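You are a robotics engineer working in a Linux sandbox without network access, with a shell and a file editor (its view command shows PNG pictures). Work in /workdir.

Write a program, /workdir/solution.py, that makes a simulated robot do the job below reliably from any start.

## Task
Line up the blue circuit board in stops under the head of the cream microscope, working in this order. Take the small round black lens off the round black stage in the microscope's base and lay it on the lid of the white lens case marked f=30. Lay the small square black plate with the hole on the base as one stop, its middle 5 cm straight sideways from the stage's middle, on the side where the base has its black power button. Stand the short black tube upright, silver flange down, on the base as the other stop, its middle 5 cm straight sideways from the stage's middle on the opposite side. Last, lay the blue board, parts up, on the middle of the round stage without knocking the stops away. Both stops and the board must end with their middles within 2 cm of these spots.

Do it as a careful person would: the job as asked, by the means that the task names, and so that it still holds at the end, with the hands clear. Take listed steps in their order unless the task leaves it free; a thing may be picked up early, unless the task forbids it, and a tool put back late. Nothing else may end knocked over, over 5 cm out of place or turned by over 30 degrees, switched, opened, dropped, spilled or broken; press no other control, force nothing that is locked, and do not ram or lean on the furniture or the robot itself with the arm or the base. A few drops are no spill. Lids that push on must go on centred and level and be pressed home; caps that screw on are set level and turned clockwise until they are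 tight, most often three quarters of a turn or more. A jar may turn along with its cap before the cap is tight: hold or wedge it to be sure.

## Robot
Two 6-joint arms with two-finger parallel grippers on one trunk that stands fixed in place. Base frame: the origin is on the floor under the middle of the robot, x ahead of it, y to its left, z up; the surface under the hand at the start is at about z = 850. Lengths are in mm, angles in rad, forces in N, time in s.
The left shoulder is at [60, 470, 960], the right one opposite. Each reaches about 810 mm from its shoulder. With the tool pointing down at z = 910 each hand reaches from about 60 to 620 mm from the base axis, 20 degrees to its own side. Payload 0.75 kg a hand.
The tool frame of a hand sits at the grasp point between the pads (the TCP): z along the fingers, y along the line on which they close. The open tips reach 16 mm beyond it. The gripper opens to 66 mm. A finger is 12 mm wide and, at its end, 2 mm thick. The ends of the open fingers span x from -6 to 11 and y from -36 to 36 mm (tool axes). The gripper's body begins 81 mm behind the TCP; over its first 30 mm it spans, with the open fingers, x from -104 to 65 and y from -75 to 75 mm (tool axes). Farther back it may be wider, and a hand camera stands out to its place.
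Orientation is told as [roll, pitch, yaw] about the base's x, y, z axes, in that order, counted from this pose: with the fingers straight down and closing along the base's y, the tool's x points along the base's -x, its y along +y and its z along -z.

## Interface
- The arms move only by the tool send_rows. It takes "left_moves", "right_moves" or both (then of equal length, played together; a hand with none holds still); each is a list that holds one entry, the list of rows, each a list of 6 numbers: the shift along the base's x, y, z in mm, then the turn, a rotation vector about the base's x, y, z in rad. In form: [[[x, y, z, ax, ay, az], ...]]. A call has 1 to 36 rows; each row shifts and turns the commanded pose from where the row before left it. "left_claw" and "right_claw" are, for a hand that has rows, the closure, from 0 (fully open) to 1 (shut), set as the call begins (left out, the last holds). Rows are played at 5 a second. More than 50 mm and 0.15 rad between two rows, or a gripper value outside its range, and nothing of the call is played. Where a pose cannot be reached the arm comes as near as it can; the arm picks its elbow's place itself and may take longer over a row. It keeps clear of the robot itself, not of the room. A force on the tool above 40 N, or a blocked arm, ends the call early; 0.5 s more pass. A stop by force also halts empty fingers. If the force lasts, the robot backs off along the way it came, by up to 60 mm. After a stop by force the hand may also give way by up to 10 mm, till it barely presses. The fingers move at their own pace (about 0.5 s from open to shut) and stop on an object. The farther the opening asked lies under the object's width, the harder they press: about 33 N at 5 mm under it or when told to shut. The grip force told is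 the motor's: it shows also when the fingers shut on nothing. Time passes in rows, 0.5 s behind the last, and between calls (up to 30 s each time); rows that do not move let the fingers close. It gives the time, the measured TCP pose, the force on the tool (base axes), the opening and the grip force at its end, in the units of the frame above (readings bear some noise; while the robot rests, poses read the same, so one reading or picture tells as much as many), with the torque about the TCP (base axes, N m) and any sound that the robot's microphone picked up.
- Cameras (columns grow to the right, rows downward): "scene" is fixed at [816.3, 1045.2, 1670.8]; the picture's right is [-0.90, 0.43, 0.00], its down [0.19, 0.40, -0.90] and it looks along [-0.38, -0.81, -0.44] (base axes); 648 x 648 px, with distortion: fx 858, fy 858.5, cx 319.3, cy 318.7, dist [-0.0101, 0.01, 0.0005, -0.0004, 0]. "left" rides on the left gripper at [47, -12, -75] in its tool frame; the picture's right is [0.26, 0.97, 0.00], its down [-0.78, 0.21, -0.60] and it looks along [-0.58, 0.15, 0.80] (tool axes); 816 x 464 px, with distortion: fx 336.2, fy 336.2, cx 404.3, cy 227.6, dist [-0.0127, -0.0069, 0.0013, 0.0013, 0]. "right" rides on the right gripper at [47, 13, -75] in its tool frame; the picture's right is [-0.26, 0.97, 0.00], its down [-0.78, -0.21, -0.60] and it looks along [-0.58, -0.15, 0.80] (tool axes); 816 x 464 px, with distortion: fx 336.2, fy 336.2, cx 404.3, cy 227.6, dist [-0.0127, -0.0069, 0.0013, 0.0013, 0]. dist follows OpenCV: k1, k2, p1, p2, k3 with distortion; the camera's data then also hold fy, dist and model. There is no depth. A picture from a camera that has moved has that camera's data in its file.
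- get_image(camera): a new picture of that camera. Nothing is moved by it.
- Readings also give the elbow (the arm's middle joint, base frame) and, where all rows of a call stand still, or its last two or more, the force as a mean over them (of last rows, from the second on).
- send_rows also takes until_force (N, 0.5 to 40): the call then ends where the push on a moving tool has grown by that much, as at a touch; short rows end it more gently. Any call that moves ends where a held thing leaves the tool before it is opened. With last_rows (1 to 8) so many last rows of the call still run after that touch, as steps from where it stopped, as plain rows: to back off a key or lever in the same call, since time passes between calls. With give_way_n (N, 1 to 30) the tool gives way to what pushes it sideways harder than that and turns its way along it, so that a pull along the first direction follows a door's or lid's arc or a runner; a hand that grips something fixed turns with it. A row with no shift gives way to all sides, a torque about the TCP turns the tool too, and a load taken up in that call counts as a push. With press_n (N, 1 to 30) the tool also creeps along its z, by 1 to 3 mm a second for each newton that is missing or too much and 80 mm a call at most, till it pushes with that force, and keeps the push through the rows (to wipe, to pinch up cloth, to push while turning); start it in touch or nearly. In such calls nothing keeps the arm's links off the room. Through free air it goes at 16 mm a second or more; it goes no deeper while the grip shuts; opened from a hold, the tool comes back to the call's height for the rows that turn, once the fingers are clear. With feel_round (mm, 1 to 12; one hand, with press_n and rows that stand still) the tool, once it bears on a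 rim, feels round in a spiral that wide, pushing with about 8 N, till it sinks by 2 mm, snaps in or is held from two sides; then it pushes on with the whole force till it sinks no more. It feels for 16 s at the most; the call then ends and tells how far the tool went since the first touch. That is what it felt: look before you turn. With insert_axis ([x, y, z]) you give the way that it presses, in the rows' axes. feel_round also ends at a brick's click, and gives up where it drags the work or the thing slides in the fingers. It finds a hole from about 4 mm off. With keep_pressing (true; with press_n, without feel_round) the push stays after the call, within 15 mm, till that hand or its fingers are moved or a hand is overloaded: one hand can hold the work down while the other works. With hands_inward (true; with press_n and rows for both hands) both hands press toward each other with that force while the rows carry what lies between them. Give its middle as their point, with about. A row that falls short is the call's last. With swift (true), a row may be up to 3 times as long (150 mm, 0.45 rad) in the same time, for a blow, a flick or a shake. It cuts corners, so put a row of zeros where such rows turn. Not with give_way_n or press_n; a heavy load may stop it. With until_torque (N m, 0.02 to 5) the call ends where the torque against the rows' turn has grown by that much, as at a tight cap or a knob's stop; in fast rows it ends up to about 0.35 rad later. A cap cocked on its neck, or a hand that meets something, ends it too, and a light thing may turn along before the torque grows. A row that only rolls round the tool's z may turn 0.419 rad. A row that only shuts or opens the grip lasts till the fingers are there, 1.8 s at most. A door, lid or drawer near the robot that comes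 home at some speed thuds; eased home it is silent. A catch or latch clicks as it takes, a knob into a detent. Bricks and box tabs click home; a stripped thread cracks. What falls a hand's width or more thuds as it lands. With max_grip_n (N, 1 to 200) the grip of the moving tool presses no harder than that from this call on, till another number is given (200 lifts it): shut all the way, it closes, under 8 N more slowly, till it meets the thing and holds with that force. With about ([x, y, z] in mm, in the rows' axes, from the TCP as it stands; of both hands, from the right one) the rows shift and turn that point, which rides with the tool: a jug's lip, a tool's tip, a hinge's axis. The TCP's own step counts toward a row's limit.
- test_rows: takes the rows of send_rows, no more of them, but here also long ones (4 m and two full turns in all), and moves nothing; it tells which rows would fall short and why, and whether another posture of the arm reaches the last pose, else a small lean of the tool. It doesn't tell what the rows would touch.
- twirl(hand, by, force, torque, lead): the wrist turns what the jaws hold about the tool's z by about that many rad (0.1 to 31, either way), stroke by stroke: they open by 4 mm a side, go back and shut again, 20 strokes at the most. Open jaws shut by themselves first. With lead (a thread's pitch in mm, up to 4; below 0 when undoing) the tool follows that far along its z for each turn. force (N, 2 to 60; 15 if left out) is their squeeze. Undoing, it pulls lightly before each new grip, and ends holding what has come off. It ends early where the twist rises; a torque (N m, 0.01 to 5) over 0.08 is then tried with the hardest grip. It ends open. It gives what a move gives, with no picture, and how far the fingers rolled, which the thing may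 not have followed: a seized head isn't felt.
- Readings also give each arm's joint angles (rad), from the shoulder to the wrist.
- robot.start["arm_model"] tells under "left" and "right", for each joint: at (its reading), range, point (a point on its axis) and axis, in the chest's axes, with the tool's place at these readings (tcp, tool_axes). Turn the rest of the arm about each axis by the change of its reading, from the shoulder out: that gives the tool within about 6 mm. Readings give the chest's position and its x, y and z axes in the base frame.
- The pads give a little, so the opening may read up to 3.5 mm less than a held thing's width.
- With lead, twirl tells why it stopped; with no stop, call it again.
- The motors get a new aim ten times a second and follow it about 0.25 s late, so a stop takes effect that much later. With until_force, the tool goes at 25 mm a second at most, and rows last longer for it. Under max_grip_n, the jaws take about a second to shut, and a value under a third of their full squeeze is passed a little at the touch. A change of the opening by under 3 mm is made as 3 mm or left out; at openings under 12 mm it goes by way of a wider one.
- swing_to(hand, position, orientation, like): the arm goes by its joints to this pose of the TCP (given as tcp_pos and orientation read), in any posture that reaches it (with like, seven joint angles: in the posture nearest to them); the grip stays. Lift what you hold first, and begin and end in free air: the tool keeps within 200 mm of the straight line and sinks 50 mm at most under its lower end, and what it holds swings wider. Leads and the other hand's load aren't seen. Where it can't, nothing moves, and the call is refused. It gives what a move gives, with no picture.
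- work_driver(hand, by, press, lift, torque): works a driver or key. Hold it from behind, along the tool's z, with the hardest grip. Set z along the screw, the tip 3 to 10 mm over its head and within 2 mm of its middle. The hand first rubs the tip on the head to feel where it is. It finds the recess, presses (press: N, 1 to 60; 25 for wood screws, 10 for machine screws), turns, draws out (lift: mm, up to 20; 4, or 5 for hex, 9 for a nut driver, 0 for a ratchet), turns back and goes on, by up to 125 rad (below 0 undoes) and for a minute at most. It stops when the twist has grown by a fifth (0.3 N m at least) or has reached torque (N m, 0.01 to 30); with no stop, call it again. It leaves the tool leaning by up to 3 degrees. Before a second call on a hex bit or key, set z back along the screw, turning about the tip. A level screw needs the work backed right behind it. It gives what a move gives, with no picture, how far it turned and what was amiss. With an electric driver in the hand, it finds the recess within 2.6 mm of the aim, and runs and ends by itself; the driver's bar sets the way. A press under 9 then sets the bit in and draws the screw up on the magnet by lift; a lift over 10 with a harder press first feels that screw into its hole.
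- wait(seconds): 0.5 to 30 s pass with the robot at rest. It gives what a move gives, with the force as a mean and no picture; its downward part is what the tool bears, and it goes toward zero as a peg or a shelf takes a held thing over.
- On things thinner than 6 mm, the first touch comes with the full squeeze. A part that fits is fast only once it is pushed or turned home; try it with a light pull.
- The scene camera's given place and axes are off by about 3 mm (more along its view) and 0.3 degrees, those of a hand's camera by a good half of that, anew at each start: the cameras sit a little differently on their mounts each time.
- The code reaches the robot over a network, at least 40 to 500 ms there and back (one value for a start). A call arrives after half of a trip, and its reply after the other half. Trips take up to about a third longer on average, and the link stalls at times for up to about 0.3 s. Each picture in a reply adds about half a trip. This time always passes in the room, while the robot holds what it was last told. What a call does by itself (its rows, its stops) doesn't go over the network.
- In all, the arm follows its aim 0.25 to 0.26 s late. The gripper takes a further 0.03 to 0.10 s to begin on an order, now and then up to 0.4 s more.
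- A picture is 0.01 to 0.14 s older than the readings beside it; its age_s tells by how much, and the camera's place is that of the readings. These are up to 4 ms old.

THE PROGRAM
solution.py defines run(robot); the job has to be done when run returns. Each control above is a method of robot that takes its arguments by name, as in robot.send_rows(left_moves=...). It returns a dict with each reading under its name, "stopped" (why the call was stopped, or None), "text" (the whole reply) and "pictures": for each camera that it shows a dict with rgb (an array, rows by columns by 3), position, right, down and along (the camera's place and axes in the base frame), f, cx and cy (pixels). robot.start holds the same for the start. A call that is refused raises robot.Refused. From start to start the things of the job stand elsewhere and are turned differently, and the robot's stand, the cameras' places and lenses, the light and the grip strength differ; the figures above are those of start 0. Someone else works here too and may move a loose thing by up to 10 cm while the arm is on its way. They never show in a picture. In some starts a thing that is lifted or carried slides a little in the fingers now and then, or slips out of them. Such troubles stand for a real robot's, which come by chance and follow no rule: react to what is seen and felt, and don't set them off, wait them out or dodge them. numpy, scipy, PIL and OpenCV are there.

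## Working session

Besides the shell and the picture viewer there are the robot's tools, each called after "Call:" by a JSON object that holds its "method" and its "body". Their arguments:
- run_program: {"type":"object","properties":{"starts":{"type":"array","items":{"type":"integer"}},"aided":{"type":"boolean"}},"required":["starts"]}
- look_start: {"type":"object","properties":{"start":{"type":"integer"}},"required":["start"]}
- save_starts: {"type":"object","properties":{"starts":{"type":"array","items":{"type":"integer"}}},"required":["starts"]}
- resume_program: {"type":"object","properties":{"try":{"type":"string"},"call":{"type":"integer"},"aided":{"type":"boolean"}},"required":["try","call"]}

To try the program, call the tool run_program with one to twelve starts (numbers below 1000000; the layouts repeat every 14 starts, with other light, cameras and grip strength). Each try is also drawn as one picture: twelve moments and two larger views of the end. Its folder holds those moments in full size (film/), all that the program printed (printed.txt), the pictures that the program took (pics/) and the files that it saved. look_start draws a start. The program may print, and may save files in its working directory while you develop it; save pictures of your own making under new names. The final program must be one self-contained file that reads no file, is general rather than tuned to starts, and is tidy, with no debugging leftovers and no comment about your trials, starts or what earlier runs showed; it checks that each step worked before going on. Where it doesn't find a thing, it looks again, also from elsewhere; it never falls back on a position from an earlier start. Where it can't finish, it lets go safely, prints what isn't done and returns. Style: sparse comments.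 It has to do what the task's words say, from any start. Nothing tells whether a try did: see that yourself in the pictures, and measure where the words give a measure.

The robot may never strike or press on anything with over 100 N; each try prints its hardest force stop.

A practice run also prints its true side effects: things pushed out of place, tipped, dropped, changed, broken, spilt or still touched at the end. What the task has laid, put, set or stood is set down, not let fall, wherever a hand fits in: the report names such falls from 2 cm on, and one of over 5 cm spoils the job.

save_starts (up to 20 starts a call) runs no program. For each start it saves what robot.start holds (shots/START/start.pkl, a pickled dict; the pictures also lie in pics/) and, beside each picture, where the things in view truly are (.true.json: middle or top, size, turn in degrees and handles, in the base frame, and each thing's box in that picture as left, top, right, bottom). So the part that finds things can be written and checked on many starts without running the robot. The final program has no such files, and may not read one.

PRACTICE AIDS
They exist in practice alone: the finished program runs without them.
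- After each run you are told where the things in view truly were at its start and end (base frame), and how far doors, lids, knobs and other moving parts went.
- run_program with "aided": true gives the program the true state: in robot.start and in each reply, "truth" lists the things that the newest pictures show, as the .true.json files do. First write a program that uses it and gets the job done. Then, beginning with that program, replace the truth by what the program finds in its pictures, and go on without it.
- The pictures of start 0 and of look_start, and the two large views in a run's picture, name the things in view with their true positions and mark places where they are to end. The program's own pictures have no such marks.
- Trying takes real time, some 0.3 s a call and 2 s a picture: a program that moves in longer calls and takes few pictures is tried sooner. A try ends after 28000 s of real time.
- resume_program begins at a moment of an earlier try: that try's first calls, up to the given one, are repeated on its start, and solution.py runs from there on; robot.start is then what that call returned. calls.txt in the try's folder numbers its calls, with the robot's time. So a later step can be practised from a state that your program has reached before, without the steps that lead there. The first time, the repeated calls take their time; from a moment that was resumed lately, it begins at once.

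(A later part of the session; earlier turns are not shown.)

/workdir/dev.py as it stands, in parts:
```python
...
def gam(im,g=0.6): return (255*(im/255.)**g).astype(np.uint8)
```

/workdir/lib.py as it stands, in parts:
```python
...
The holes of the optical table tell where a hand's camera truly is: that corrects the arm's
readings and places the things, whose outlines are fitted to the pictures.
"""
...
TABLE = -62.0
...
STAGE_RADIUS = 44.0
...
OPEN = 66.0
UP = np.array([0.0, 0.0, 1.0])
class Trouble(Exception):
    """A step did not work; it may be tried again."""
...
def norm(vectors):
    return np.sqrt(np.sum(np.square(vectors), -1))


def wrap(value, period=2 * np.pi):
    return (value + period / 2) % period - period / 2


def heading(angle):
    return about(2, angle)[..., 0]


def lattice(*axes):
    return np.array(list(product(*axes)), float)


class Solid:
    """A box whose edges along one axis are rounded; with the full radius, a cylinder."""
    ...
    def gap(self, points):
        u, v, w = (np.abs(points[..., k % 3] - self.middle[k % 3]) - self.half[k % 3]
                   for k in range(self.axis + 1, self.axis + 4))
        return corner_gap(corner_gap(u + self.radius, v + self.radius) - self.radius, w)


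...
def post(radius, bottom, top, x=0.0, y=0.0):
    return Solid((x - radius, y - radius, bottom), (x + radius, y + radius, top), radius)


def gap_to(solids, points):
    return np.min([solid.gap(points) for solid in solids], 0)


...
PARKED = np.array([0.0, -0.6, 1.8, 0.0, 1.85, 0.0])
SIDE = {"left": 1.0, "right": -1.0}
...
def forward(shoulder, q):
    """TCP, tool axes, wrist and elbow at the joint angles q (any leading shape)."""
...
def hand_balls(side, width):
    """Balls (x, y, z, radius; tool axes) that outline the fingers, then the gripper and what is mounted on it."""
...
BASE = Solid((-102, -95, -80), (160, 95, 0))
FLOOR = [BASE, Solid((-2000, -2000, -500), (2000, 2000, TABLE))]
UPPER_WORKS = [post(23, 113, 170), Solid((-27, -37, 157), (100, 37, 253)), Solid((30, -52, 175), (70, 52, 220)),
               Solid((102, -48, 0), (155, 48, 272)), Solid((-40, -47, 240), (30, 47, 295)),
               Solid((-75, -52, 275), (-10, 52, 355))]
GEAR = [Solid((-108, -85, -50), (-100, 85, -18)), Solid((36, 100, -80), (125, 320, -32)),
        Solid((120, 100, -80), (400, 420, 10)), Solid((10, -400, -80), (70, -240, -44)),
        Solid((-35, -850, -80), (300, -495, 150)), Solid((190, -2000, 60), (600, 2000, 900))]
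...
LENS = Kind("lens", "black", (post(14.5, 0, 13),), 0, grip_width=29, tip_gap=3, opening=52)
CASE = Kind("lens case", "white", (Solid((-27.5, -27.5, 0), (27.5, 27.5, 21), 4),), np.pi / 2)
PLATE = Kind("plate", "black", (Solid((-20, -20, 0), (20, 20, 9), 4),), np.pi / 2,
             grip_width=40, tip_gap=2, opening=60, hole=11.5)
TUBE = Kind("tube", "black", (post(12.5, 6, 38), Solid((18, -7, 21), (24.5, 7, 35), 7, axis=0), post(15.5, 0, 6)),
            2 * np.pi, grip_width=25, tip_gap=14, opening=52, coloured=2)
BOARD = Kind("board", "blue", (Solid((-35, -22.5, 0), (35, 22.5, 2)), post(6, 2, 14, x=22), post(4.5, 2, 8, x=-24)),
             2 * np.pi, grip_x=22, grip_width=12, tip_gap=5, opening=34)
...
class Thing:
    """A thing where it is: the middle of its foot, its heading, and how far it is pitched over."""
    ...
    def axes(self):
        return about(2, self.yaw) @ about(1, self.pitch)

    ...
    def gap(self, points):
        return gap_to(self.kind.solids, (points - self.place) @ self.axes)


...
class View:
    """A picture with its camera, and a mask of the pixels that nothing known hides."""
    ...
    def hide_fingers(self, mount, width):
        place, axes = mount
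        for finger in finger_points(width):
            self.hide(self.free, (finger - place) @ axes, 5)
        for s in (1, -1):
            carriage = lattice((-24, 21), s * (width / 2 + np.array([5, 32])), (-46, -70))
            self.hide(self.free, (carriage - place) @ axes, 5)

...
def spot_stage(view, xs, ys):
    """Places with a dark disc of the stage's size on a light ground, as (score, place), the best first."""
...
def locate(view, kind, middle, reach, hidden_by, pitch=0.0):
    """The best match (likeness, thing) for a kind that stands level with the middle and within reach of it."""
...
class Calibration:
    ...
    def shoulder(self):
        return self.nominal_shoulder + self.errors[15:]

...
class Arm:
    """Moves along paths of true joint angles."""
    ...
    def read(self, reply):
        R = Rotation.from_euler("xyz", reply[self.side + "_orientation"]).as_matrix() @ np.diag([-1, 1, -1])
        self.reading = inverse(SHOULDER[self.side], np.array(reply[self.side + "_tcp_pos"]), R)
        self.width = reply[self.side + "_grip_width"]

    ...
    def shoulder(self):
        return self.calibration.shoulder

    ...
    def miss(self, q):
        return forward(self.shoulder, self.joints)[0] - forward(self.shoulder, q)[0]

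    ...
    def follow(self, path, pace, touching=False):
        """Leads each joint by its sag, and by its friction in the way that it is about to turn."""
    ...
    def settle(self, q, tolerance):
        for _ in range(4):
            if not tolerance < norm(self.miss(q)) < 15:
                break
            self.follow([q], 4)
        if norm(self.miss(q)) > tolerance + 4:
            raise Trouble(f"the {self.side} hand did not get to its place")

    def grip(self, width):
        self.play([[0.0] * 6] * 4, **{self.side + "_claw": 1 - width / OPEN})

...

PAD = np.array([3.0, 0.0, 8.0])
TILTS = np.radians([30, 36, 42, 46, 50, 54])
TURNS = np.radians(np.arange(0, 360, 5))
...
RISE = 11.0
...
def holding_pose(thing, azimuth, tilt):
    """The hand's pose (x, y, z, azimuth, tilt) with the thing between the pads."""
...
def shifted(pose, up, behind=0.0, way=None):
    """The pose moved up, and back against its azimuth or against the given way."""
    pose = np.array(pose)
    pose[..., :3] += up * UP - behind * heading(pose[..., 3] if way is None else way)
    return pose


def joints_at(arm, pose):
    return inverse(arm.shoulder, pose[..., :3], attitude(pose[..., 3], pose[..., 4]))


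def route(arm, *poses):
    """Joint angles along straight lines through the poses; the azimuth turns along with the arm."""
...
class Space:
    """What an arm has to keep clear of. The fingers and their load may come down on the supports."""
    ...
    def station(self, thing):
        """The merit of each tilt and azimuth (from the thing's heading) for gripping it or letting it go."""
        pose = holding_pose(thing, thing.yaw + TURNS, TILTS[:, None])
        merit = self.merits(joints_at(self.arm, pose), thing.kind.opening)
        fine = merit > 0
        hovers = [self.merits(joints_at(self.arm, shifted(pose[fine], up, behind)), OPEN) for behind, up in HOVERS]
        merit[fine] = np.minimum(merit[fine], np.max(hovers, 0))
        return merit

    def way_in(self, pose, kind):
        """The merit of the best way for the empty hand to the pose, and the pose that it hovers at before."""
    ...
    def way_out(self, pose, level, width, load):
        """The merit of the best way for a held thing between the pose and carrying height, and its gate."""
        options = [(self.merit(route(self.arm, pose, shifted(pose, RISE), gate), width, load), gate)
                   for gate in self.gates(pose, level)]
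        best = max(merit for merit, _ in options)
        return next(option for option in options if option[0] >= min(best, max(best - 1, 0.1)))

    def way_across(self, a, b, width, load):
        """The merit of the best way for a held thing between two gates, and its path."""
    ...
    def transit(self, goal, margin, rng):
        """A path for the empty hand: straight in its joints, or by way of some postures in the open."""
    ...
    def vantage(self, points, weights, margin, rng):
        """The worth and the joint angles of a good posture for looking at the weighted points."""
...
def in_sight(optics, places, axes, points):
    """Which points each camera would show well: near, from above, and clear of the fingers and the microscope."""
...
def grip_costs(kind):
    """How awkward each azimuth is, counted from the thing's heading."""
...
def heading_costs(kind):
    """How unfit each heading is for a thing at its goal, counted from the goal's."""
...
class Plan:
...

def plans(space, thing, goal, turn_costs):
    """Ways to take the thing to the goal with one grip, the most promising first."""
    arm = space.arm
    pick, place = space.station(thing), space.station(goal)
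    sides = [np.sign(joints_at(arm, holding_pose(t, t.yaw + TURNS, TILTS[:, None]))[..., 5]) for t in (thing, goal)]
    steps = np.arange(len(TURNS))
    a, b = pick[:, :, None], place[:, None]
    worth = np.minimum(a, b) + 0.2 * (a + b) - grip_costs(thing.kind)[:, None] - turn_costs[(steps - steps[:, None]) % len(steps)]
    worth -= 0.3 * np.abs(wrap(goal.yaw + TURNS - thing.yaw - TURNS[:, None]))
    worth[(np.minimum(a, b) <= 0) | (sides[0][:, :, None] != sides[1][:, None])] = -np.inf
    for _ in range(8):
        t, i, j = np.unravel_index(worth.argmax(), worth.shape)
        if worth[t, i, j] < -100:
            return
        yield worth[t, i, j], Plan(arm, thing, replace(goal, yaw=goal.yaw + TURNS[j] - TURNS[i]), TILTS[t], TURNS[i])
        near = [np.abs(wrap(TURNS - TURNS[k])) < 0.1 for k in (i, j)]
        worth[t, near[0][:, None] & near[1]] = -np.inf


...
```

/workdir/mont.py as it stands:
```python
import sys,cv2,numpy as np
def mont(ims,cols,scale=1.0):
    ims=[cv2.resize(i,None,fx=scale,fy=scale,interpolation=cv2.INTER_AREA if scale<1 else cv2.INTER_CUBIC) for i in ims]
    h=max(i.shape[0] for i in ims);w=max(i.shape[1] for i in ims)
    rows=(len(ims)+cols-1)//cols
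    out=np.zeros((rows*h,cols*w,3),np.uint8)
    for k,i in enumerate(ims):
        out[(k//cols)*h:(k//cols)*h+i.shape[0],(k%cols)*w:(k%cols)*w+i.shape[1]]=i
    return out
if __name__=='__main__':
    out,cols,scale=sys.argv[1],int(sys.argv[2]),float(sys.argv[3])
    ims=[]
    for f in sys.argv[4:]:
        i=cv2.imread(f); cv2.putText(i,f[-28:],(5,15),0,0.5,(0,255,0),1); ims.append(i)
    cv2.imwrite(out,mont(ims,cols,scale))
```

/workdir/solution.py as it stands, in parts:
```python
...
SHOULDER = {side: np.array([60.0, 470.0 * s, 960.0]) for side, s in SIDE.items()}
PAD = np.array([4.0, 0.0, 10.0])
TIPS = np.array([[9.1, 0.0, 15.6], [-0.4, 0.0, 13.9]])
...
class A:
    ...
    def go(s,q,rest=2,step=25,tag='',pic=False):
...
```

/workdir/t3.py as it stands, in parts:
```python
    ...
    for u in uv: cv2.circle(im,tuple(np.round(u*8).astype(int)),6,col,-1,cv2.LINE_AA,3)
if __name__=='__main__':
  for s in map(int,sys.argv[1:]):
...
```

```bash
cd /workdir && python - <<'E'
s=open('src/i_plan.py').read()
s=s.replace("PAD = np.array([3.0, 0.0, 8.0])","PAD = np.array([4.0, 0.0, 10.0])").replace("[30, 36, 42, 46, 50, 54]","[30, 35, 40, 43, 46, 49, 52]")
s=s.replace('''        """The merit of each tilt and azimuth (from the thing's heading) for gripping it or letting it go."""
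        pose = holding_pose(thing, thing.yaw + TURNS, TILTS[:, None])
        merit = self.merits(joints_at(self.arm, pose), thing.kind.opening)
''','''        """Merit of each tilt and azimuth (from the thing's heading) for a grip on it, signed as the wrist is rolled."""
        pose = holding_pose(thing, thing.yaw + TURNS, TILTS[:, None])
        q = joints_at(self.arm, pose)
        merit = self.merits(q, thing.kind.opening)
''').replace('''np.max(hovers, 0))
        return merit
''','''np.max(hovers, 0))
        return np.where(merit > 0, merit * np.sign(q[..., 5]), 0)
''')
i=s.index("def plans(space");s=s[:i]+'''def worths(kind, pick, place, turn_costs):
    """The worth of each tilt, azimuth of picking and azimuth of placing; the wrist cannot roll over in between."""
    steps = np.arange(len(TURNS))
    a, b = np.abs(pick[:, :, None]), np.abs(place[:, None])
    worth = np.minimum(a, b) + 0.2 * (a + b) - grip_costs(kind)[:, None] - turn_costs[steps - steps[:, None]]
    return np.where(pick[:, :, None] * place[:, None] > 0, worth, -np.inf)


def rate(space, plan):
    """The least merit on the whole way of a plan."""
    kind, load = plan.thing.kind, plan.load
    merits, gates = [], []
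    for thing in (plan.thing, plan.goal):
        merit, gate = space.way_out(plan.pose(thing), thing.place[2], kind.grip_width, load)
        merits += [merit, space.way_in(plan.pose(thing), kind)[0]]
        gates.append(gate)
    return min(*merits, space.way_across(*gates, kind.grip_width, load)[0])


def direct_plan(space, thing, goal, turn_costs):
    """The worth and the plan of the best way to take the thing to the goal with one grip."""
    pick, place = space.station(thing), space.station(goal)
    worth = worths(thing.kind, pick, place, turn_costs) - 0.3 * np.abs(wrap(goal.yaw + TURNS - thing.yaw - TURNS[:, None]))
    best = -100, None
    for _ in range(10):
        t, i, j = np.unravel_index(worth.argmax(), worth.shape)
        if worth[t, i, j] < best[0] + 0.5:
            break
        plan = Plan(space.arm, thing, replace(goal, yaw=goal.yaw + TURNS[j] - TURNS[i]), TILTS[t], TURNS[i])
        plan.merit = rate(space, plan)
        real = worth[t, i, j] - max(min(abs(pick[t, i]), abs(place[t, j])) - plan.merit, 0)
        if plan.merit > 0 and real > best[0]:
            best = real, plan
        near = [np.abs(wrap(TURNS - TURNS[k])) < 0.1 for k in (i, j)]
        worth[t, near[0][:, None] & near[1]] = -np.inf
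    return best


def relay_plan(spaces, thing, goal, spots):
    """The worth and the plan of the best way to a spot from which the thing can be taken on to its goal."""
    kind, best = thing.kind, (-100, None)
    firsts = [space for space in spaces if space.station(thing).any()]
    seconds = [(space, place) for space in spaces if (place := space.station(goal)).any()]
    for spot in spots if firsts and seconds else ():
        stop, onward = Thing(kind, spot), np.full(len(TURNS), -np.inf)
        for space, place in seconds:
            pick = space.station(stop)
            onward = np.maximum(onward, [worths(kind, np.roll(pick, -k, 1), place, heading_costs(kind)).max()
                                         for k in range(len(TURNS))])
        onward = np.min([np.roll(onward, k) for k in (-1, 0, 1)], 0)
        for space in firsts:
            best = max(best, direct_plan(space, thing, stop, np.maximum(12 - onward, 0)), key=lambda pair: pair[0])
        if best[0] > 8:
            break
    return best


'''
open('src/i_plan.py','w').write(s)
E
cat > src/j_job.py <<'E'
# ---------------------------------------------------------------- the job

STEPS = (LENS, PLATE, TUBE, BOARD)
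STOP_OFFSET = 52.0
TRAVEL, CARRY, APPROACH, CREEP = 30, 18, 10, 4
SURE = 0.72


class Job:
    def __init__(self, robot):
        self.robot, self.rng = robot, np.random.default_rng(0)
        self.things, self.arms, self.arm = {}, [], None
        self.button_side = 1.0

    # ---- what is where

    def others(self, *left_out):
        return [thing for kind, thing in self.things.items() if kind not in left_out]

    def space(self, arm, kind=None):
        """The room for moving about or, given a kind, for handling it."""
        pedestal = post(85, -200, 75, *arm.shoulder[:2])
        other = next(a for a in self.arms if a is not arm)
        p, R, wrist, elbow = forward(other.shoulder, PARKED if other is self.arm else other.joints)
        limb = np.vstack([p + hand_balls(other.side, OPEN)[:, :3] @ R.T, wrist, elbow, other.shoulder])
        fixed = UPPER_WORKS + GEAR + [pedestal, Solid(limb.min(0) - 20, limb.max(0) + 20)]
        if kind is None:
            return Space(arm, fixed + [BASE, Solid((-2000, -2000, -500), (2000, 2000, TABLE + 30))] + self.others())
        case = [self.things[CASE]] if kind is LENS and CASE in self.things else []
        return Space(arm, fixed + self.others(kind, *[thing.kind for thing in case]), FLOOR + case)

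    def look(self):
        return self.arm.look([solid.points for solid in UPPER_WORKS] + [thing.points() for thing in self.others(LENS)])

    def sight(self, view, kind, middle, reach):
        """The thing of this kind within reach of the middle and level with it, or None."""
        hidden_by = [solid.points for solid in UPPER_WORKS + [BASE] * (middle[2] < -1)]
        sure, thing = locate(view, kind, middle, reach, hidden_by)
        if sure < SURE or any(other.gap(thing.place + 4 * UP) < 8 for other in self.others(kind, CASE)):
            return None
        return thing

    def levels(self, kind):
        """Where a thing may stand, as the middle and the reach of each place."""
        places = [(np.array([-100, 0, TABLE]), 500.0)]
        if kind is not CASE:
            places.append((np.zeros(3), 140.0))
        if kind is LENS and CASE in self.things:
            places.append((self.goal(LENS).place, 35.0))
        return places[::-1]

    def search(self, kinds, near=None):
        """Looks over the bench, first round the given place, until these kinds are found."""
        points = lattice(np.arange(-290, 100, 30), np.arange(-420, 421, 30), [TABLE])
        points[BASE.gap(points) < 0, 2] = 0
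        points = points[gap_to(GEAR + UPPER_WORKS, points) > 0]
        weights = np.exp(-np.square(points[:, 1] / 330) - np.square(np.maximum(points[:, 0] + 60, 0) / 90))
        if near is not None:
            weights = 0.02 * weights + np.exp(-np.square(norm(points[:, :2] - near[:2]) / 100))
        for _ in range(14):
            if all(kind in self.things for kind in kinds):
                return
            view = self.look_at(points, weights)
            self.take_stock(view)
            weights = weights * np.where(in_sight(view, view.place[None], view.axes[None], points)[0], 0.1, 1)

    def take_stock(self, view):
        for kind in (CASE, PLATE, TUBE, BOARD, LENS):
            for middle, reach in self.levels(kind):
                if kind not in self.things and (thing := self.sight(view, kind, middle, reach)):
                    self.things[kind] = thing

    def look_at(self, points, weights=None, arms=None):
        weights = np.ones(len(points)) if weights is None else weights
        options = []
        for arm in arms or self.arms:
            worth, q = self.space(arm).vantage(points, weights, self.margin(arm), self.rng)
            options.append((worth - 0.15 * (arm is not self.arm), arm, q))
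        _, arm, q = max(options, key=lambda option: option[0])
        if q is None:
            raise Trouble("found no place to look from")
        if arms is None:
            self.use(arm)
        self.travel(arm, q)
        return self.look()

    # ---- getting about

    @staticmethod
    def margin(arm):
        return 25 if arm.anchored else 55

    def travel(self, arm, q):
        if arm.width < OPEN - 1:
            arm.grip(OPEN)
        arm.follow(self.space(arm).transit(q, self.margin(arm), self.rng), TRAVEL)

    def use(self, arm):
        """Parks the other arm, and has this one find the stage if it has not yet."""
        if self.arm not in (None, arm):
            self.travel(self.arm, PARKED)
        self.arm = arm
        ground = lattice((-220, -170), (-80, 0, 80), [TABLE])
        points = np.vstack([post(STAGE_RADIUS, 0, 0).points, ground])
        for _ in range(5):
            if arm.anchored:
                return
            view = self.look_at(points, arms=[arm])
            if arm.calibration.records:
                self.take_stock(view)
        raise Trouble(f"the {arm.side} hand's camera did not find the stage")

    def set_out(self):
        spots = spot_stage(View(self.robot.start["pictures"]["scene"]), np.arange(380, 860, 3.0), np.arange(-850, 850, 3.0))
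        stage = spots[0][1]
        self.arms = sorted((Arm(self.robot, side, stage) for side in SIDE), key=lambda arm: norm(arm.shoulder))
        for arm in self.arms[::-1]:
            self.travel(arm, PARKED)
        self.use(self.arms[0])

    # ---- moving a thing

    def goal(self, kind):
        if kind is LENS:
            return Thing(LENS, self.things[CASE].place + CASE.height * UP)
        if kind is BOARD:
            return Thing(BOARD, np.zeros(3), np.pi)
        side = self.button_side if kind is PLATE else -self.button_side
        return Thing(kind, np.array([0, side * STOP_OFFSET, 0]), side * np.pi / 2)

    def in_place(self, kind, tolerance=8):
        if kind not in self.things or kind is LENS and CASE not in self.things:
            return False
        return norm(self.things[kind].place - self.goal(kind).place) < tolerance

    def plan(self, kind):
        thing, goal = self.things[kind], self.goal(kind)
        spaces = [self.space(arm, kind) for arm in self.arms]
        options = [direct_plan(space, thing, goal, heading_costs(kind)) for space in spaces]
        worth, plan = max(options, key=lambda pair: pair[0] + 3 * (pair[1] is not None and pair[1].arm is self.arm))
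        if plan is None or plan.merit < 2:
            spots = lattice((-160, -200, -240), np.arange(-240, 241, 60), [TABLE])
            spots = spots[gap_to(self.others() + [BASE], spots + 5 * UP) > 55]
            spots = spots[np.argsort(norm(spots - (thing.place + goal.place) / 2))]
            other_worth, other = relay_plan(spaces, thing, goal, spots[:10])
            if other is not None and other_worth > worth + 4:
                plan = other
        if plan is None:
            raise Trouble(f"found no way to move the {kind.name}")
        return plan

    def approach(self, kind):
        """Hovers by the thing and looks at it, until the plan is made for where it is now."""
        for _ in range(4):
            plan = self.plan(kind)
            self.use(plan.arm)
            hover = self.space(plan.arm, kind).way_in(plan.pose(plan.thing), kind)[1]
            self.travel(plan.arm, joints_at(plan.arm, hover))
            seen = self.sight(self.look(), kind, plan.thing.place, 125)
            if seen is None:
                self.things.pop(kind)
                self.search([kind], plan.thing.place)
                if kind not in self.things:
                    raise Trouble(f"lost sight of the {kind.name}")
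                continue
            turn = wrap(seen.yaw - plan.thing.yaw, kind.period or 1e-6)
            self.things[kind] = seen = replace(seen, yaw=plan.thing.yaw + turn)
            if norm(seen.place - plan.thing.place) < 10 and abs(turn) < 0.2:
                plan.thing = seen
                plan.merit = rate(self.space(plan.arm, kind), plan)
                if plan.merit > 0:
                    return plan
        raise Trouble(f"could not get at the {kind.name}")

    def pick(self, plan):
        arm, kind, pose = plan.arm, plan.thing.kind, plan.pose(plan.thing)
        hover = self.space(arm, kind).way_in(pose, kind)[1]
        arm.grip(kind.opening)
        way = route(arm, hover, shifted(pose, RISE))
        arm.follow(way, APPROACH)
        arm.settle(way[-1], 2)
        arm.follow(route(arm, shifted(pose, RISE), shifted(pose, 3)), CREEP)
        arm.follow(route(arm, shifted(pose, 3), pose), CREEP)
        arm.settle(joints_at(arm, pose), 1.2)
        arm.grip(0)
        self.check_grip(plan)

    def check_grip(self, plan):
        if not -6 < plan.arm.width - plan.thing.kind.grip_width < 4:
            raise Trouble(f"the {plan.thing.kind.name} is not in the grip")

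    def carry(self, plan):
        arm, kind, load = plan.arm, plan.thing.kind, plan.load
        space, start = self.space(arm, kind), plan.pose(plan.thing)
        gate = space.way_out(start, plan.thing.place[2], kind.grip_width, load)[1]
        del self.things[kind]
        arm.follow(route(arm, start, shifted(start, RISE), gate), APPROACH)
        self.check_grip(plan)
        next_gate = space.way_out(plan.pose(plan.goal), plan.goal.place[2], kind.grip_width, load)[1]
        arm.follow(space.way_across(gate, next_gate, kind.grip_width, load)[1], CARRY)
        self.check_grip(plan)
        return next_gate

    def put_down(self, plan, gate):
        arm, kind = plan.arm, plan.thing.kind
        self.look()
        pose = plan.pose(plan.goal)
        way = route(arm, gate, shifted(pose, RISE))
        arm.follow(way, APPROACH)
        arm.settle(way[-1], 1.5)
        self.check_grip(plan)
        arm.follow(route(arm, shifted(pose, RISE), shifted(pose, -1.5)), CREEP, touching=True)
        arm.grip(kind.opening)
        hover = self.space(arm, kind).way_in(pose, kind)[1]
        arm.follow(route(arm, pose, shifted(pose, RISE), hover), APPROACH)
        arm.grip(OPEN)
        seen = self.sight(self.look(), kind, plan.goal.place, 30)
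        if seen is not None:
            self.things[kind] = seen
        else:
            self.search([kind], plan.goal.place)

    def move(self, kind):
        for _ in range(4):
            self.search([kind, CASE] if kind is LENS else [kind])
            if self.in_place(kind):
                return
            plan = self.approach(kind)
            self.pick(plan)
            self.put_down(plan, self.carry(plan))
        raise Trouble(f"the {kind.name} is not in its place")

    def work(self):
        self.set_out()
        self.search([CASE, *STEPS])
        for kind in STEPS:
            self.move(kind)
        self.travel(self.arm, PARKED)


def run(robot):
    Job(robot).work()
E
cat > hook.py <<'E'


# ======== development hook
import pickle, time, traceback
np.set_printoptions(precision=1, suppress=True, linewidth=200)
NAME = {LENS: 'mounted lens', CASE: 'lens case', PLATE: 'cage plate', TUBE: 'post holder', BOARD: 'photodiode board'}
LOG, TRUE, EV = [], {}, []
CHEAT = False
def note(*a): EV.append(' '.join(map(str, a)))
def true_thing(k):
    t = TRUE.get(NAME[k])
    if t is None or 'microscope stage' not in TRUE: return None
    y = np.radians(t['yaw']); p = np.r_[t['centre'][:2], t['foot_top_z'][0]] - np.array(TRUE['microscope stage']['top'])
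    return Thing(k, p - 4.5 * heading(y) * (k is TUBE), y)
class Spy:
    def __init__(s, r): s.r = r; s.start = r.start; s.Refused = r.Refused; s.n = 0; s.t = 0; s.see(r.start)
    def see(s, o):
        s.fresh = [t['name'] for t in o.get('truth') or []]
        for t in o.get('truth') or []: TRUE[t['name']] = t
    def __getattr__(s, n):
        def f(**k):
            o = getattr(s.r, n)(**k); s.n += 1; s.last = o; s.t = o.get('time', s.t)
            if n == 'get_image': s.see(o); s.pic = o['pictures']
            if o.get('stopped'): note('STOP', s.n, o['stopped'])
            return o
        return f
def wrapm(cls, name, after=None, before=None):
    g = getattr(cls, name)
    def f(*a, **k):
        if before: before(*a, **k)
        r = g(*a, **k)
        return after(r, *a, **k) if after else r
    setattr(cls, name, f)
def a_look(v, arm, *a):
    rec = arm.calibration.records; R = arm.robot
    new = bool(rec) and rec[-1][0] is arm.reading
    note(' look', len(LOG), 'call', R.n, arm.side[0], 'cam', v.place.round(), 'grid' * (new and rec[-1][1] is not None), 'stage' * (new and rec[-1][2] is not None), 'w', arm.width)
    pic = dict(R.pic[arm.side]); pic['rgb'] = cv2.imencode('.png', pic['rgb'], [cv2.IMWRITE_PNG_COMPRESSION, 1])[1]
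    LOG.append(dict(pic=pic, place=v.place.copy(), axes=v.axes.copy(), side=arm.side, width=arm.width, mount=arm.calibration.mount, reading=arm.reading,
                    truth={n: TRUE[n] for n in R.fresh}, stage=TRUE.get('microscope stage'), call=R.n))
    return v
wrapm(Arm, 'look', a_look)
def a_sight(t, job, view, kind, middle, reach):
    tt = true_thing(kind)
    if t is not None:
        note('   see', kind.name, t.place, round(np.degrees(t.yaw)), *(['err', t.place - tt.place, round(np.degrees(wrap(t.yaw - tt.yaw, kind.period or 1e-6)))] if tt else []))
    elif reach < 130 and reach != 35: note('   MISS', kind.name, middle, reach, tt and tt.place)
    if CHEAT and tt is not None:
        there = abs(tt.place[2] - middle[2]) < 5 and norm(tt.place - middle) < reach and NAME[kind] in job.robot.fresh
        if not there: return None
        if t is None and reach >= 130: return None
        if t is None or norm(t.place - tt.place) > 6: return tt
        if kind.period and abs(wrap(t.yaw - tt.yaw, kind.period)) > .2: return replace(t, yaw=tt.yaw)
    return t
wrapm(Job, 'sight', a_sight)
def a_follow(r, arm, path, pace, touching=False):
    o = arm.robot.last; q = np.array(path)[-1]
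    note('  go', arm.robot.n, 't%.0f' % arm.robot.t, 'pace', pace, 'miss', arm.miss(q), np.degrees(arm.joints - q), 'F', np.array(o[arm.side + '_contact_force']), 'w', arm.width)
wrapm(Arm, 'follow', a_follow)
wrapm(Arm, 'grip', lambda r, arm, w: note('  grip', arm.robot.n, w, '->', arm.width, arm.robot.last[arm.side + '_gripper_force']))
def a_plan(p, job, kind):
    note('PLAN', kind.name, p.arm.side, 'm%.1f' % p.merit, 'tilt %.0f az %.0f>%.0f' % tuple(np.degrees([p.tilt, wrap(p.thing.yaw + p.grip_turn), wrap(p.goal.yaw + p.grip_turn)])), p.thing.place, '>', p.goal.place)
    return p
wrapm(Job, 'plan', a_plan)
_init = Trouble.__init__
def t_init(s, *a): note('TROUBLE', *a); _init(s, *a)
Trouble.__init__ = t_init
_run = run
def run(robot):
    spy = Spy(robot); t0 = time.process_time()
    try: _run(spy)
    except Exception: note(traceback.format_exc()); print(traceback.format_exc()[-700:])
    open('events.txt', 'w').write('\n'.join(EV) + '\n'); pickle.dump(LOG, open('looks.pkl', 'wb'))
    print('calls', spy.n, 'looks', len(LOG), 't %.0f cpu %.0f' % (spy.t, time.process_time() - t0), [e[:60] for e in EV if e.startswith(('TROUBLE', 'STOP'))][:6], 'miss', sum('MISS' in e for e in EV))
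E
cat > mk.sh <<'E'
#!/bin/sh
cd /workdir && cat src/*.py > lib.py
case "$1" in
 dev) cat lib.py hook.py > solution.py;;
 cheat) cat lib.py hook.py | sed 's/^CHEAT = False/CHEAT = True/' > solution.py;;
 final) cp lib.py solution.py;;
esac
E
./mk.sh cheat && python -c "import solution" && python --version
```

```text
Python 3.13.15
```

Call:
{"method": "run_program", "body": {"starts": [5], "aided": true}}

```text
start 5: the program ran to its end; ended at 12 s after 4 calls; force stops 0; side effects: none; picture: runs/005_start5/film.png
truly, at the start (base frame, mm): mounted lens middle [600.0, -250.0, 918.0], turned -180.0 degrees; lens case middle [431.0, -37.0, 861.0], turned -30.0 degrees; cage plate middle [442.0, -169.0, 854.0], turned -86.0 degrees; microscope stage top [600.0, -250.0, 912.0], turned -90.0 degrees; post holder middle [398.0, -302.0, 869.0], turned 86.0 degrees; photodiode board middle [467.0, -549.0, 858.0], turned -180.0 degrees; microscope head middle [626.0, -250.0, 1120.0], slid to 23.8 (shut 0.0, open 24.0); stereo microscope power button middle [497.0, -180.0, 878.0], slid to -0.0 (shut 0.0, open 2.0); microscope zoom knob middle [650.0, -202.0, 1110.0], turned to 0.0 degrees (shut 0.0, open 120.0); plastic wrapping film middle [497.0, 168.0, 853.0], its own corners [[609.0, 300.0, 858.0], [370.0, 275.0, 850.0], [407.0, 36.0, 856.0], [596.0, 56.0, 850.0]], 92% lying open; stereo microscope middle [630.0, -250.0, 1016.0], turned -90.0 degrees
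truly, at the end (base frame, mm): mounted lens middle [600.0, -250.0, 918.0], turned -180.0 degrees; lens case middle [431.0, -37.0, 861.0], turned -30.0 degrees; cage plate middle [442.0, -169.0, 854.0], turned -86.0 degrees; microscope stage top [600.0, -250.0, 912.0], turned -90.0 degrees; post holder middle [398.0, -302.0, 869.0], turned 86.0 degrees; photodiode board middle [467.0, -549.0, 858.0], turned -180.0 degrees; stereo microscope power button middle [497.0, -180.0, 878.0], slid to -0.0 (shut 0.0, open 2.0); stereo microscope middle [630.0, -250.0, 1016.0], turned -90.0 degrees; microscope head middle [626.0, -250.0, 1120.0], slid to 23.8 (shut 0.0, open 24.0); microscope zoom knob middle [650.0, -202.0, 1110.0], turned to 0.0 degrees (shut 0.0, open 120.0); fibre holder middle [640.0, -510.0, 858.0], turned 180.0 degrees; fibre holder middle [640.0, -620.0, 858.0], turned 180.0 degrees; parts box middle [675.0, -40.0, 864.0], turned -92.0 degrees; fibre offcut middle [818.0, -216.0, 851.0]
truly, parts that move: microscope head slides from 0 (shut) to 24 (open) mm: 23.8 at the start, 23.8 to 23.8 on the way, 23.8 at the end; stereo microscope power button slides from 0 (shut) to 2 (open) mm: -0 at the start, -0 to -0 on the way, -0 at the end; microscope zoom knob turns from 0 (shut) to 120 (open) degrees: 0 at the start, 0 to 0 on the way, 0 at the end; microscope focus knob turns from 0 (shut) to 300 (open) degrees: 297.3 at the start, 297.3 to 297.3 on the way, 297.3 at the end
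t_out
    self.use(self.arms[0])
    ~~~~~~~~^^^^^^^^^^^^^^
  File "solution.py", line 1198, in use
    self.take_stock(view)
    ~~~~~~~~~~~~~~~^^^^^^
  File "solution.py", line 1158, in take_stock
    if kind not in self.things and (thing := self.sight(view, kind, middle, reach)):
                                             ~~~~~~~~~~^^^^^^^^^^^^^^^^^^^^^^^^^^^
  File "solution.py", line 1361, in f
    r = g(*a, **k)
  File "solution.py", line 1125, in sight
    hidden_by = [solid.points for solid in UPPER_WORKS + [BASE] * (middle[2] < -1)]
                                                         ~~~~~~~^~~~~~~~~~~~~~~~~~
TypeError: can't multiply sequence by non-int of type 'numpy.bool'

calls 4 looks 1 t 12 cpu 1 [] miss 0
```

```bash
cd /workdir && sed -i 's/UPPER_WORKS + \[BASE\] \* (middle\[2\] < -1)/UPPER_WORKS + ([BASE] if middle[2] < -1 else [])/' src/j_job.py && ./mk.sh cheat && wc -l src/*.py
```

```text
  105 src/a_base.py
   85 src/b_kin.py
   64 src/c_room.py
   96 src/d_view.py
  118 src/e_fit.py
  115 src/f_find.py
   66 src/g_cal.py
  155 src/h_arm.py
  284 src/i_plan.py
  242 src/j_job.py
 1330 total
```

Call:
{"method": "run_program", "body": {"starts": [5], "aided": true}}

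```text
start 5: the program ran to its end; ended at 55 s after 19 calls; force stops 0; side effects: microscope is still touched; picture: runs/006_start5/film.png
truly, at the start (base frame, mm): mounted lens middle [600.0, -250.0, 918.0], turned -180.0 degrees; lens case middle [431.0, -37.0, 861.0], turned -30.0 degrees; cage plate middle [442.0, -169.0, 854.0], turned -86.0 degrees; microscope stage top [600.0, -250.0, 912.0], turned -90.0 degrees; post holder middle [398.0, -302.0, 869.0], turned 86.0 degrees; photodiode board middle [467.0, -549.0, 858.0], turned -180.0 degrees; microscope head middle [626.0, -250.0, 1120.0], slid to 23.8 (shut 0.0, open 24.0); stereo microscope power button middle [497.0, -180.0, 878.0], slid to -0.0 (shut 0.0, open 2.0); microscope zoom knob middle [650.0, -202.0, 1110.0], turned to 0.0 degrees (shut 0.0, open 120.0); plastic wrapping film middle [497.0, 168.0, 853.0], its own corners [[609.0, 300.0, 858.0], [370.0, 275.0, 850.0], [407.0, 36.0, 856.0], [596.0, 56.0, 850.0]], 92% lying open; stereo microscope middle [630.0, -250.0, 1016.0], turned -90.0 degrees
truly, at the end (base frame, mm): mounted lens middle [654.0, -306.0, 918.0], turned -179.0 degrees; lens case middle [431.0, -37.0, 861.0], turned -30.0 degrees; cage plate middle [442.0, -169.0, 854.0], turned -86.0 degrees; microscope stage top [600.0, -250.0, 912.0], turned -90.0 degrees; post holder middle [398.0, -302.0, 869.0], turned 86.0 degrees; photodiode board middle [467.0, -549.0, 858.0], turned -180.0 degrees; stereo microscope middle [630.0, -250.0, 1016.0], turned -90.0 degrees; fibre holder middle [640.0, -510.0, 858.0], turned 180.0 degrees; microscope head middle [626.0, -250.0, 1120.0], slid to 23.8 (shut 0.0, open 24.0); fibre offcut middle [818.0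, -216.0, 851.0]; stereo microscope power button middle [497.0, -180.0, 878.0], slid to -0.0 (shut 0.0, open 2.0); microscope zoom knob middle [650.0, -202.0, 1110.0], turned to 0.0 degrees (shut 0.0, open 120.0); stereo microscope cord middle [879.0, -346.0, 862.0]; parts box middle [675.0, -40.0, 864.0], turned -92.0 degrees; fibre pigtail middle [848.0, -515.0, 852.0]; cleaning swab middle [749.0, -10.0, 856.0], turned -91.0 degrees
truly, parts that move: microscope head slides from 0 (shut) to 24 (open) mm: 23.8 at the start, 23.8 to 23.8 on the way, 23.8 at the end; stereo microscope power button slides from 0 (shut) to 2 (open) mm: -0 at the start, -0 to -0 on the way, -0 at the end; microscope zoom knob turns from 0 (shut) to 120 (open) degrees: 0 at the start, 0 to 0 on the way, 0 at the end; microscope focus knob turns from 0 (shut) to 300 (open) degrees: 297.3 at the start, 297.3 to 297.3 on the way, 297.3 at the end
ine 1361, in f
    r = g(*a, **k)
  File "solution.py", line 745, in follow
    path = paced(np.vstack([joint_line(self.joints, path[0]), path[1:]]), pace)
                 ~~~~~~~~~^^^^^^^^^^^^^^^^^^^^^^^^^^^^^^^^^^^^^^^^^^^^^^
    return _nx.concatenate(arrs, 0, dtype=dtype, casting=casting)
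           ~~~~~~~~~~~~~~~^^^^^^^^^^^^^^^^^^^^^^^^^^^^^^^^^^^^^^^
ValueError: all the input array dimensions except for the concatenation axis must match exactly, but along dimension 1, the array at index 0 has size 6 and the array at index 1 has size 0

calls 19 looks 6 t 55 cpu 7 [] miss 0
```

```bash
cd /workdir && cut -c1-190 runs/006_start5/events.txt | head -60; cat > lk.py <<'E'
import sys,pickle,cv2,numpy as np
from lib import *
from dev import mont,gam
def views(run):
    for r in pickle.load(open(f'{run}/looks.pkl','rb')):
        p=dict(r['pic']);p['rgb']=cv2.imdecode(p['rgb'],1);v=View(p);v.hide_fingers(r['mount'],r['width']);v.place,v.axes=r['place'],r['axes'];yield r,v
if __name__=='__main__':
    idx=[int(a) for a in sys.argv[4:]];ims=[]
    for i,(r,v) in enumerate(views(sys.argv[1])):
        if idx and i not in idx: continue
        im=gam(v.rgb[...,::-1].astype(np.uint8),.7).copy();cv2.putText(im,str(i),(5,25),0,.9,(0,255,0),2);ims.append(im)
    cv2.imwrite('v/a.png',mont(ims,int(sys.argv[2]),float(sys.argv[3])))
E
python lk.py runs/006_start5 3 .7
```

```text
  go 1 t3 pace 30 miss [ 1.6  1.3 -0.6] [ 0.7  0.3 -0.1 -0.3 -0.1  0.5] F [ 9.9  1.7 10.4] w 66.0
  go 2 t5 pace 30 miss [ 1.2 -0.3  0.3] [-0.3  0.5 -0.3  0.2  0.3 -0.4] F [ 9.9  2.3 10. ] w 66.0
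  go 3 t12 pace 30 miss [-2.7  0.3 -2.9] [ 0.6  0.   0.8 -1.1  0.   1.2] F [3.5 2.9 7.4] w 66.0
 look 0 call 4 r cam [-161.  -94.  160.] grid stage w 66.0
   see tube [-201.8  -56.   -62. ] 85 err [0.5 0.5 0. ] -1
   see lens [0.2 0.7 0. ] 0 err [0.2 0.7 0. ] 0
  go 5 t16 pace 30 miss [-1.3 -0.5 -0.8] [ 0.  -0.4  0.6  0.1 -0.4  0.1] F [-1.3 -2.6 -9.7] w 66.0
 look 1 call 6 r cam [-186.  -65.  299.] grid stage w 66.0
   see plate [-158.    81.3  -62. ] 4 err [-0.   0.3  0. ] 0
  go 7 t20 pace 30 miss [-1.2  1.3 -0.2] [ 0.1  0.5 -0.8  0.2  0.8 -0. ] F [ -9.9 -20.7  -6.3] w 66.0
 look 2 call 8 r cam [-248.   92.  216.] grid stage w 66.0
   see lens case [-168.5  213.7  -62. ] 60 err [0.5 0.7 0. ] 0
  go 9 t24 pace 30 miss [ 1.  -0.8 -0.6] [-0.2  0.3 -0.  -0.2  0.1 -0.3] F [ 9.5 12.6  3.3] w 66.0
 look 3 call 10 r cam [-251.  -97.  224.] grid stage w 66.0
   see board [-132.9 -299.8  -62. ] 0 err [ 0.1 -0.8  0. ] 180
PLAN lens right m3.5 tilt 49 az -55>-30 [0.2 0.7 0. ] > [-168.5  213.7  -41. ]
  go 11 t30 pace 30 miss [-0.6  1.   3.3] [ 0.1  0.  -0.7 -0.   0.5 -0.4] F [-24.8 -25.   -4.7] w 66.0
 look 4 call 12 r cam [-56.  59. 144.] grid stage w 66.0
   see lens [ 54.1 -55.7   0. ] 0 err [0.1 0.3 0. ] 0
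PLAN lens right m11.4 tilt 46 az 70>70 [ 54.1 -55.7   0. ] > [-168.5  213.7  -41. ]
  go 14 t46 pace 30 miss [-0.3  1.9  0.8] [ 0.2  0.1 -0.4 -0.   0.3 -0. ] F [ 5.5 -1.2  5.4] w 66.0
 look 5 call 15 r cam [  48. -106.  153.] grid stage w 66.0
   see lens [ 53.5 -55.1   0. ] 0 err [-0.5  0.9  0. ] 0
  grip 16 52 -> 51.9 0.0
  go 17 t51 pace 10 miss [-0.9 -0.  -0.4] [-0.  -0.   0.2  0.2  0.1  0. ] F [ 5.8 -0.8  5.7] w 51.9
  go 18 t53 pace 4 miss [ 0.1  1.3 -0.7] [ 0.1  0.1  0.1  0.2 -0.2 -0.2] F [-1.5 -0.4  3.9] w 51.9
  go 19 t55 pace 4 miss [ 0.8 -1.3  0.2] [-0.2 -0.1  0.3  0.3 -0.3 -0.2] F [4.3 1.  6.5] w 51.9
Traceback (most recent call last):
  File "solution.py", line 1401, in run
    try: _run(spy)
         ~~~~^^^^^
  File "solution.py", line 1330, in run
    Job(robot).work()
    ~~~~~~~~~~~~~~~^^
  File "solution.py", line 1325, in work
    self.move(kind)
    ~~~~~~~~~^^^^^^
  File "solution.py", line 1317, in move
    self.pick(plan)
    ~~~~~~~~~^^^^^^
  File "solution.py", line 1272, in pick
    arm.settle(joints_at(arm, pose), 1.2)
    ~~~~~~~~~~^^^^^^^^^^^^^^^^^^^^^^^^^^^
  File "solution.py", line 768, in settle
    self.follow([q], 4)
    ~~~~~~~~~~~^^^^^^^^
  File "solution.py", line 1361, in f
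    r = g(*a, **k)
  File "solution.py", line 745, in follow
    path = paced(np.vstack([joint_line(self.joints, path[0]), path[1:]]), pace)
                 ~~~~~~~~~^^^^^^^^^^^^^^^^^^^^^^^^^^^^^^^^^^^^^^^^^^^^^^
ValueError: all the input array dimensions except for the concatenation axis must match exactly, but along dimension 1, the array at index 0 has size 6 and the array at index 1 has size 0
```

View /workdir/v/a.png

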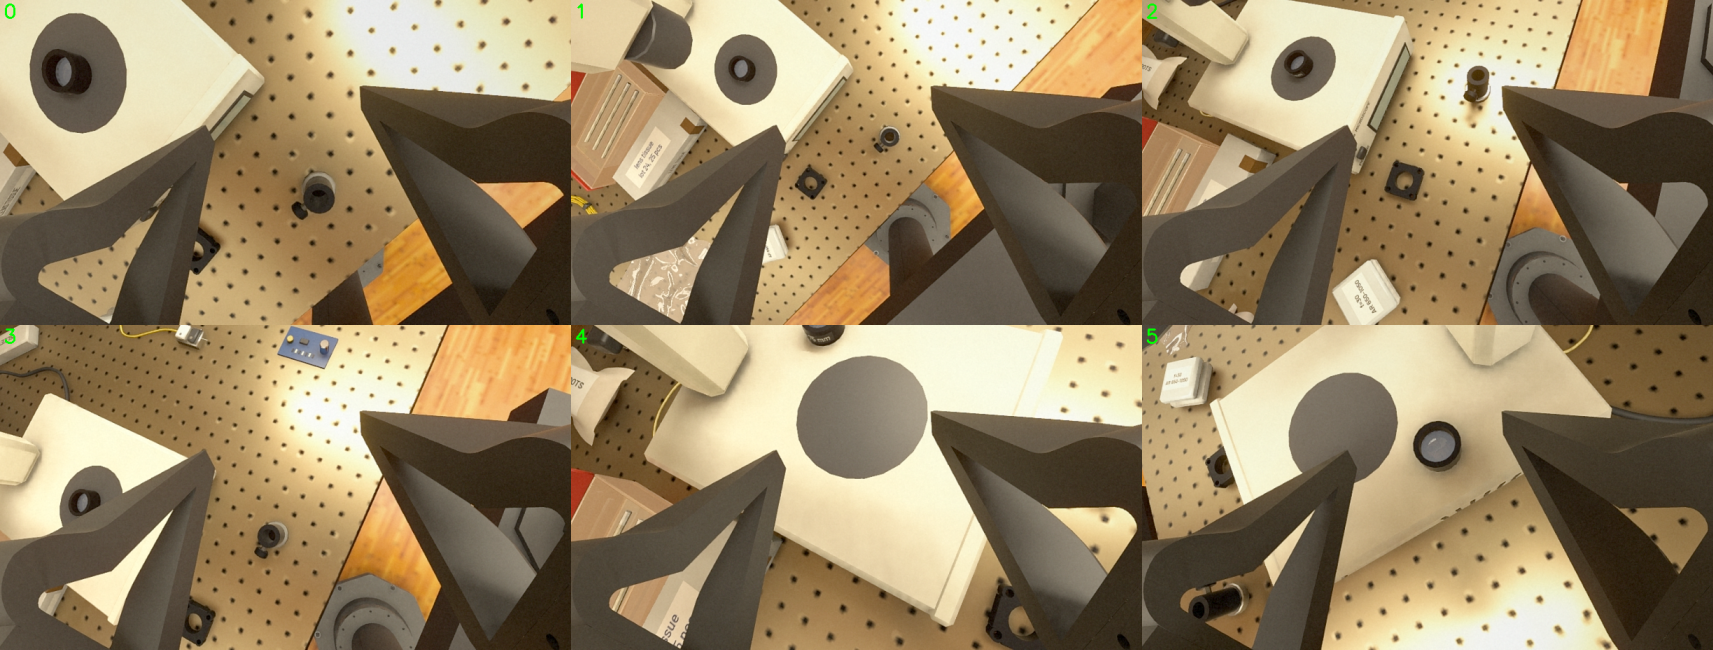

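View /workdir/runs/006_start5/film.png

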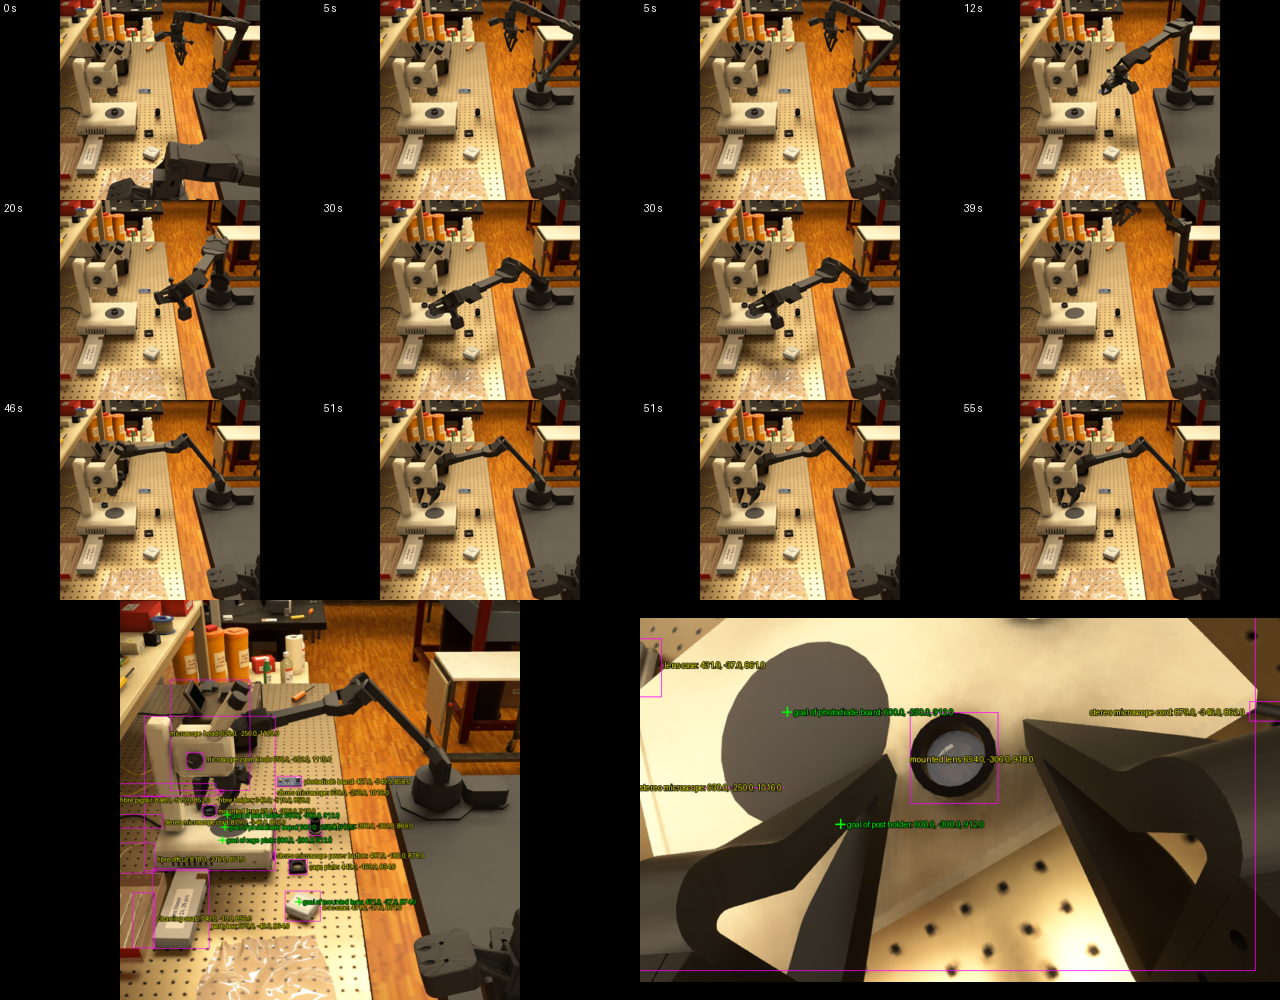

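```bash
cd /workdir && sed -i 's/self.follow(\[q\], 4)/self.follow(q[None], 4)/' src/h_arm.py && sed -i "s/'F', np.array(o\[arm.side + '_contact_force'\]), 'w', arm.width)/'F', np.array(o[arm.side + '_contact_force']).round(), 'bend %.2f' % (q[2] - ELBOW_BEND), 'w', arm.width)/" hook.py && ./mk.sh cheat
```

```text
(no output)
```

Call:
{"method": "run_program", "body": {"starts": [5], "aided": true}}

```text
start 5: the program ran to its end; ended at 210 s after 91 calls; force stops 0; side effects: none; picture: runs/007_start5/film.png
truly, at the start (base frame, mm): mounted lens middle [600.0, -250.0, 918.0], turned -180.0 degrees; lens case middle [431.0, -37.0, 861.0], turned -30.0 degrees; cage plate middle [442.0, -169.0, 854.0], turned -86.0 degrees; microscope stage top [600.0, -250.0, 912.0], turned -90.0 degrees; post holder middle [398.0, -302.0, 869.0], turned 86.0 degrees; photodiode board middle [467.0, -549.0, 858.0], turned -180.0 degrees; microscope head middle [626.0, -250.0, 1120.0], slid to 23.8 (shut 0.0, open 24.0); stereo microscope power button middle [497.0, -180.0, 878.0], slid to -0.0 (shut 0.0, open 2.0); microscope zoom knob middle [650.0, -202.0, 1110.0], turned to 0.0 degrees (shut 0.0, open 120.0); plastic wrapping film middle [497.0, 168.0, 853.0], its own corners [[609.0, 300.0, 858.0], [370.0, 275.0, 850.0], [407.0, 36.0, 856.0], [596.0, 56.0, 850.0]], 92% lying open; stereo microscope middle [630.0, -250.0, 1016.0], turned -90.0 degrees
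truly, at the end (base frame, mm): mounted lens middle [430.0, -37.0, 878.0], turned -151.0 degrees; lens case middle [430.0, -38.0, 861.0], turned -30.0 degrees; cage plate middle [601.0, -198.0, 916.0], turned -100.0 degrees; microscope stage top [600.0, -250.0, 912.0], turned -90.0 degrees; post holder middle [605.0, -302.0, 931.0], turned 4.0 degrees; photodiode board middle [603.0, -255.0, 920.0], turned -176.0 degrees; microscope head middle [626.0, -250.0, 1120.0], slid to 23.8 (shut 0.0, open 24.0)
truly, parts that move: microscope head slides from 0 (shut) to 24 (open) mm: 23.8 at the start, 23.8 to 23.8 on the way, 23.8 at the end; stereo microscope power button slides from 0 (shut) to 2 (open) mm: -0 at the start, -0 to -0 on the way, -0 at the end; microscope zoom knob turns from 0 (shut) to 120 (open) degrees: 0 at the start, 0 to 0 on the way, 0 at the end; microscope focus knob turns from 0 (shut) to 300 (open) degrees: 297.3 at the start, 297.3 to 297.3 on the way, 297.3 at the end; fusion splicer power button slides from 0 (shut) to 2 (open) mm: -0 at the start, -0 to -0 on the way, -0 at the end; splicer wind cover turns from 0 (shut) to 100 (open) degrees: -0 at the start, -0 to -0 on the way, -0 at the end
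calls 91 looks 16 t 210 cpu 10 [] miss 1
```

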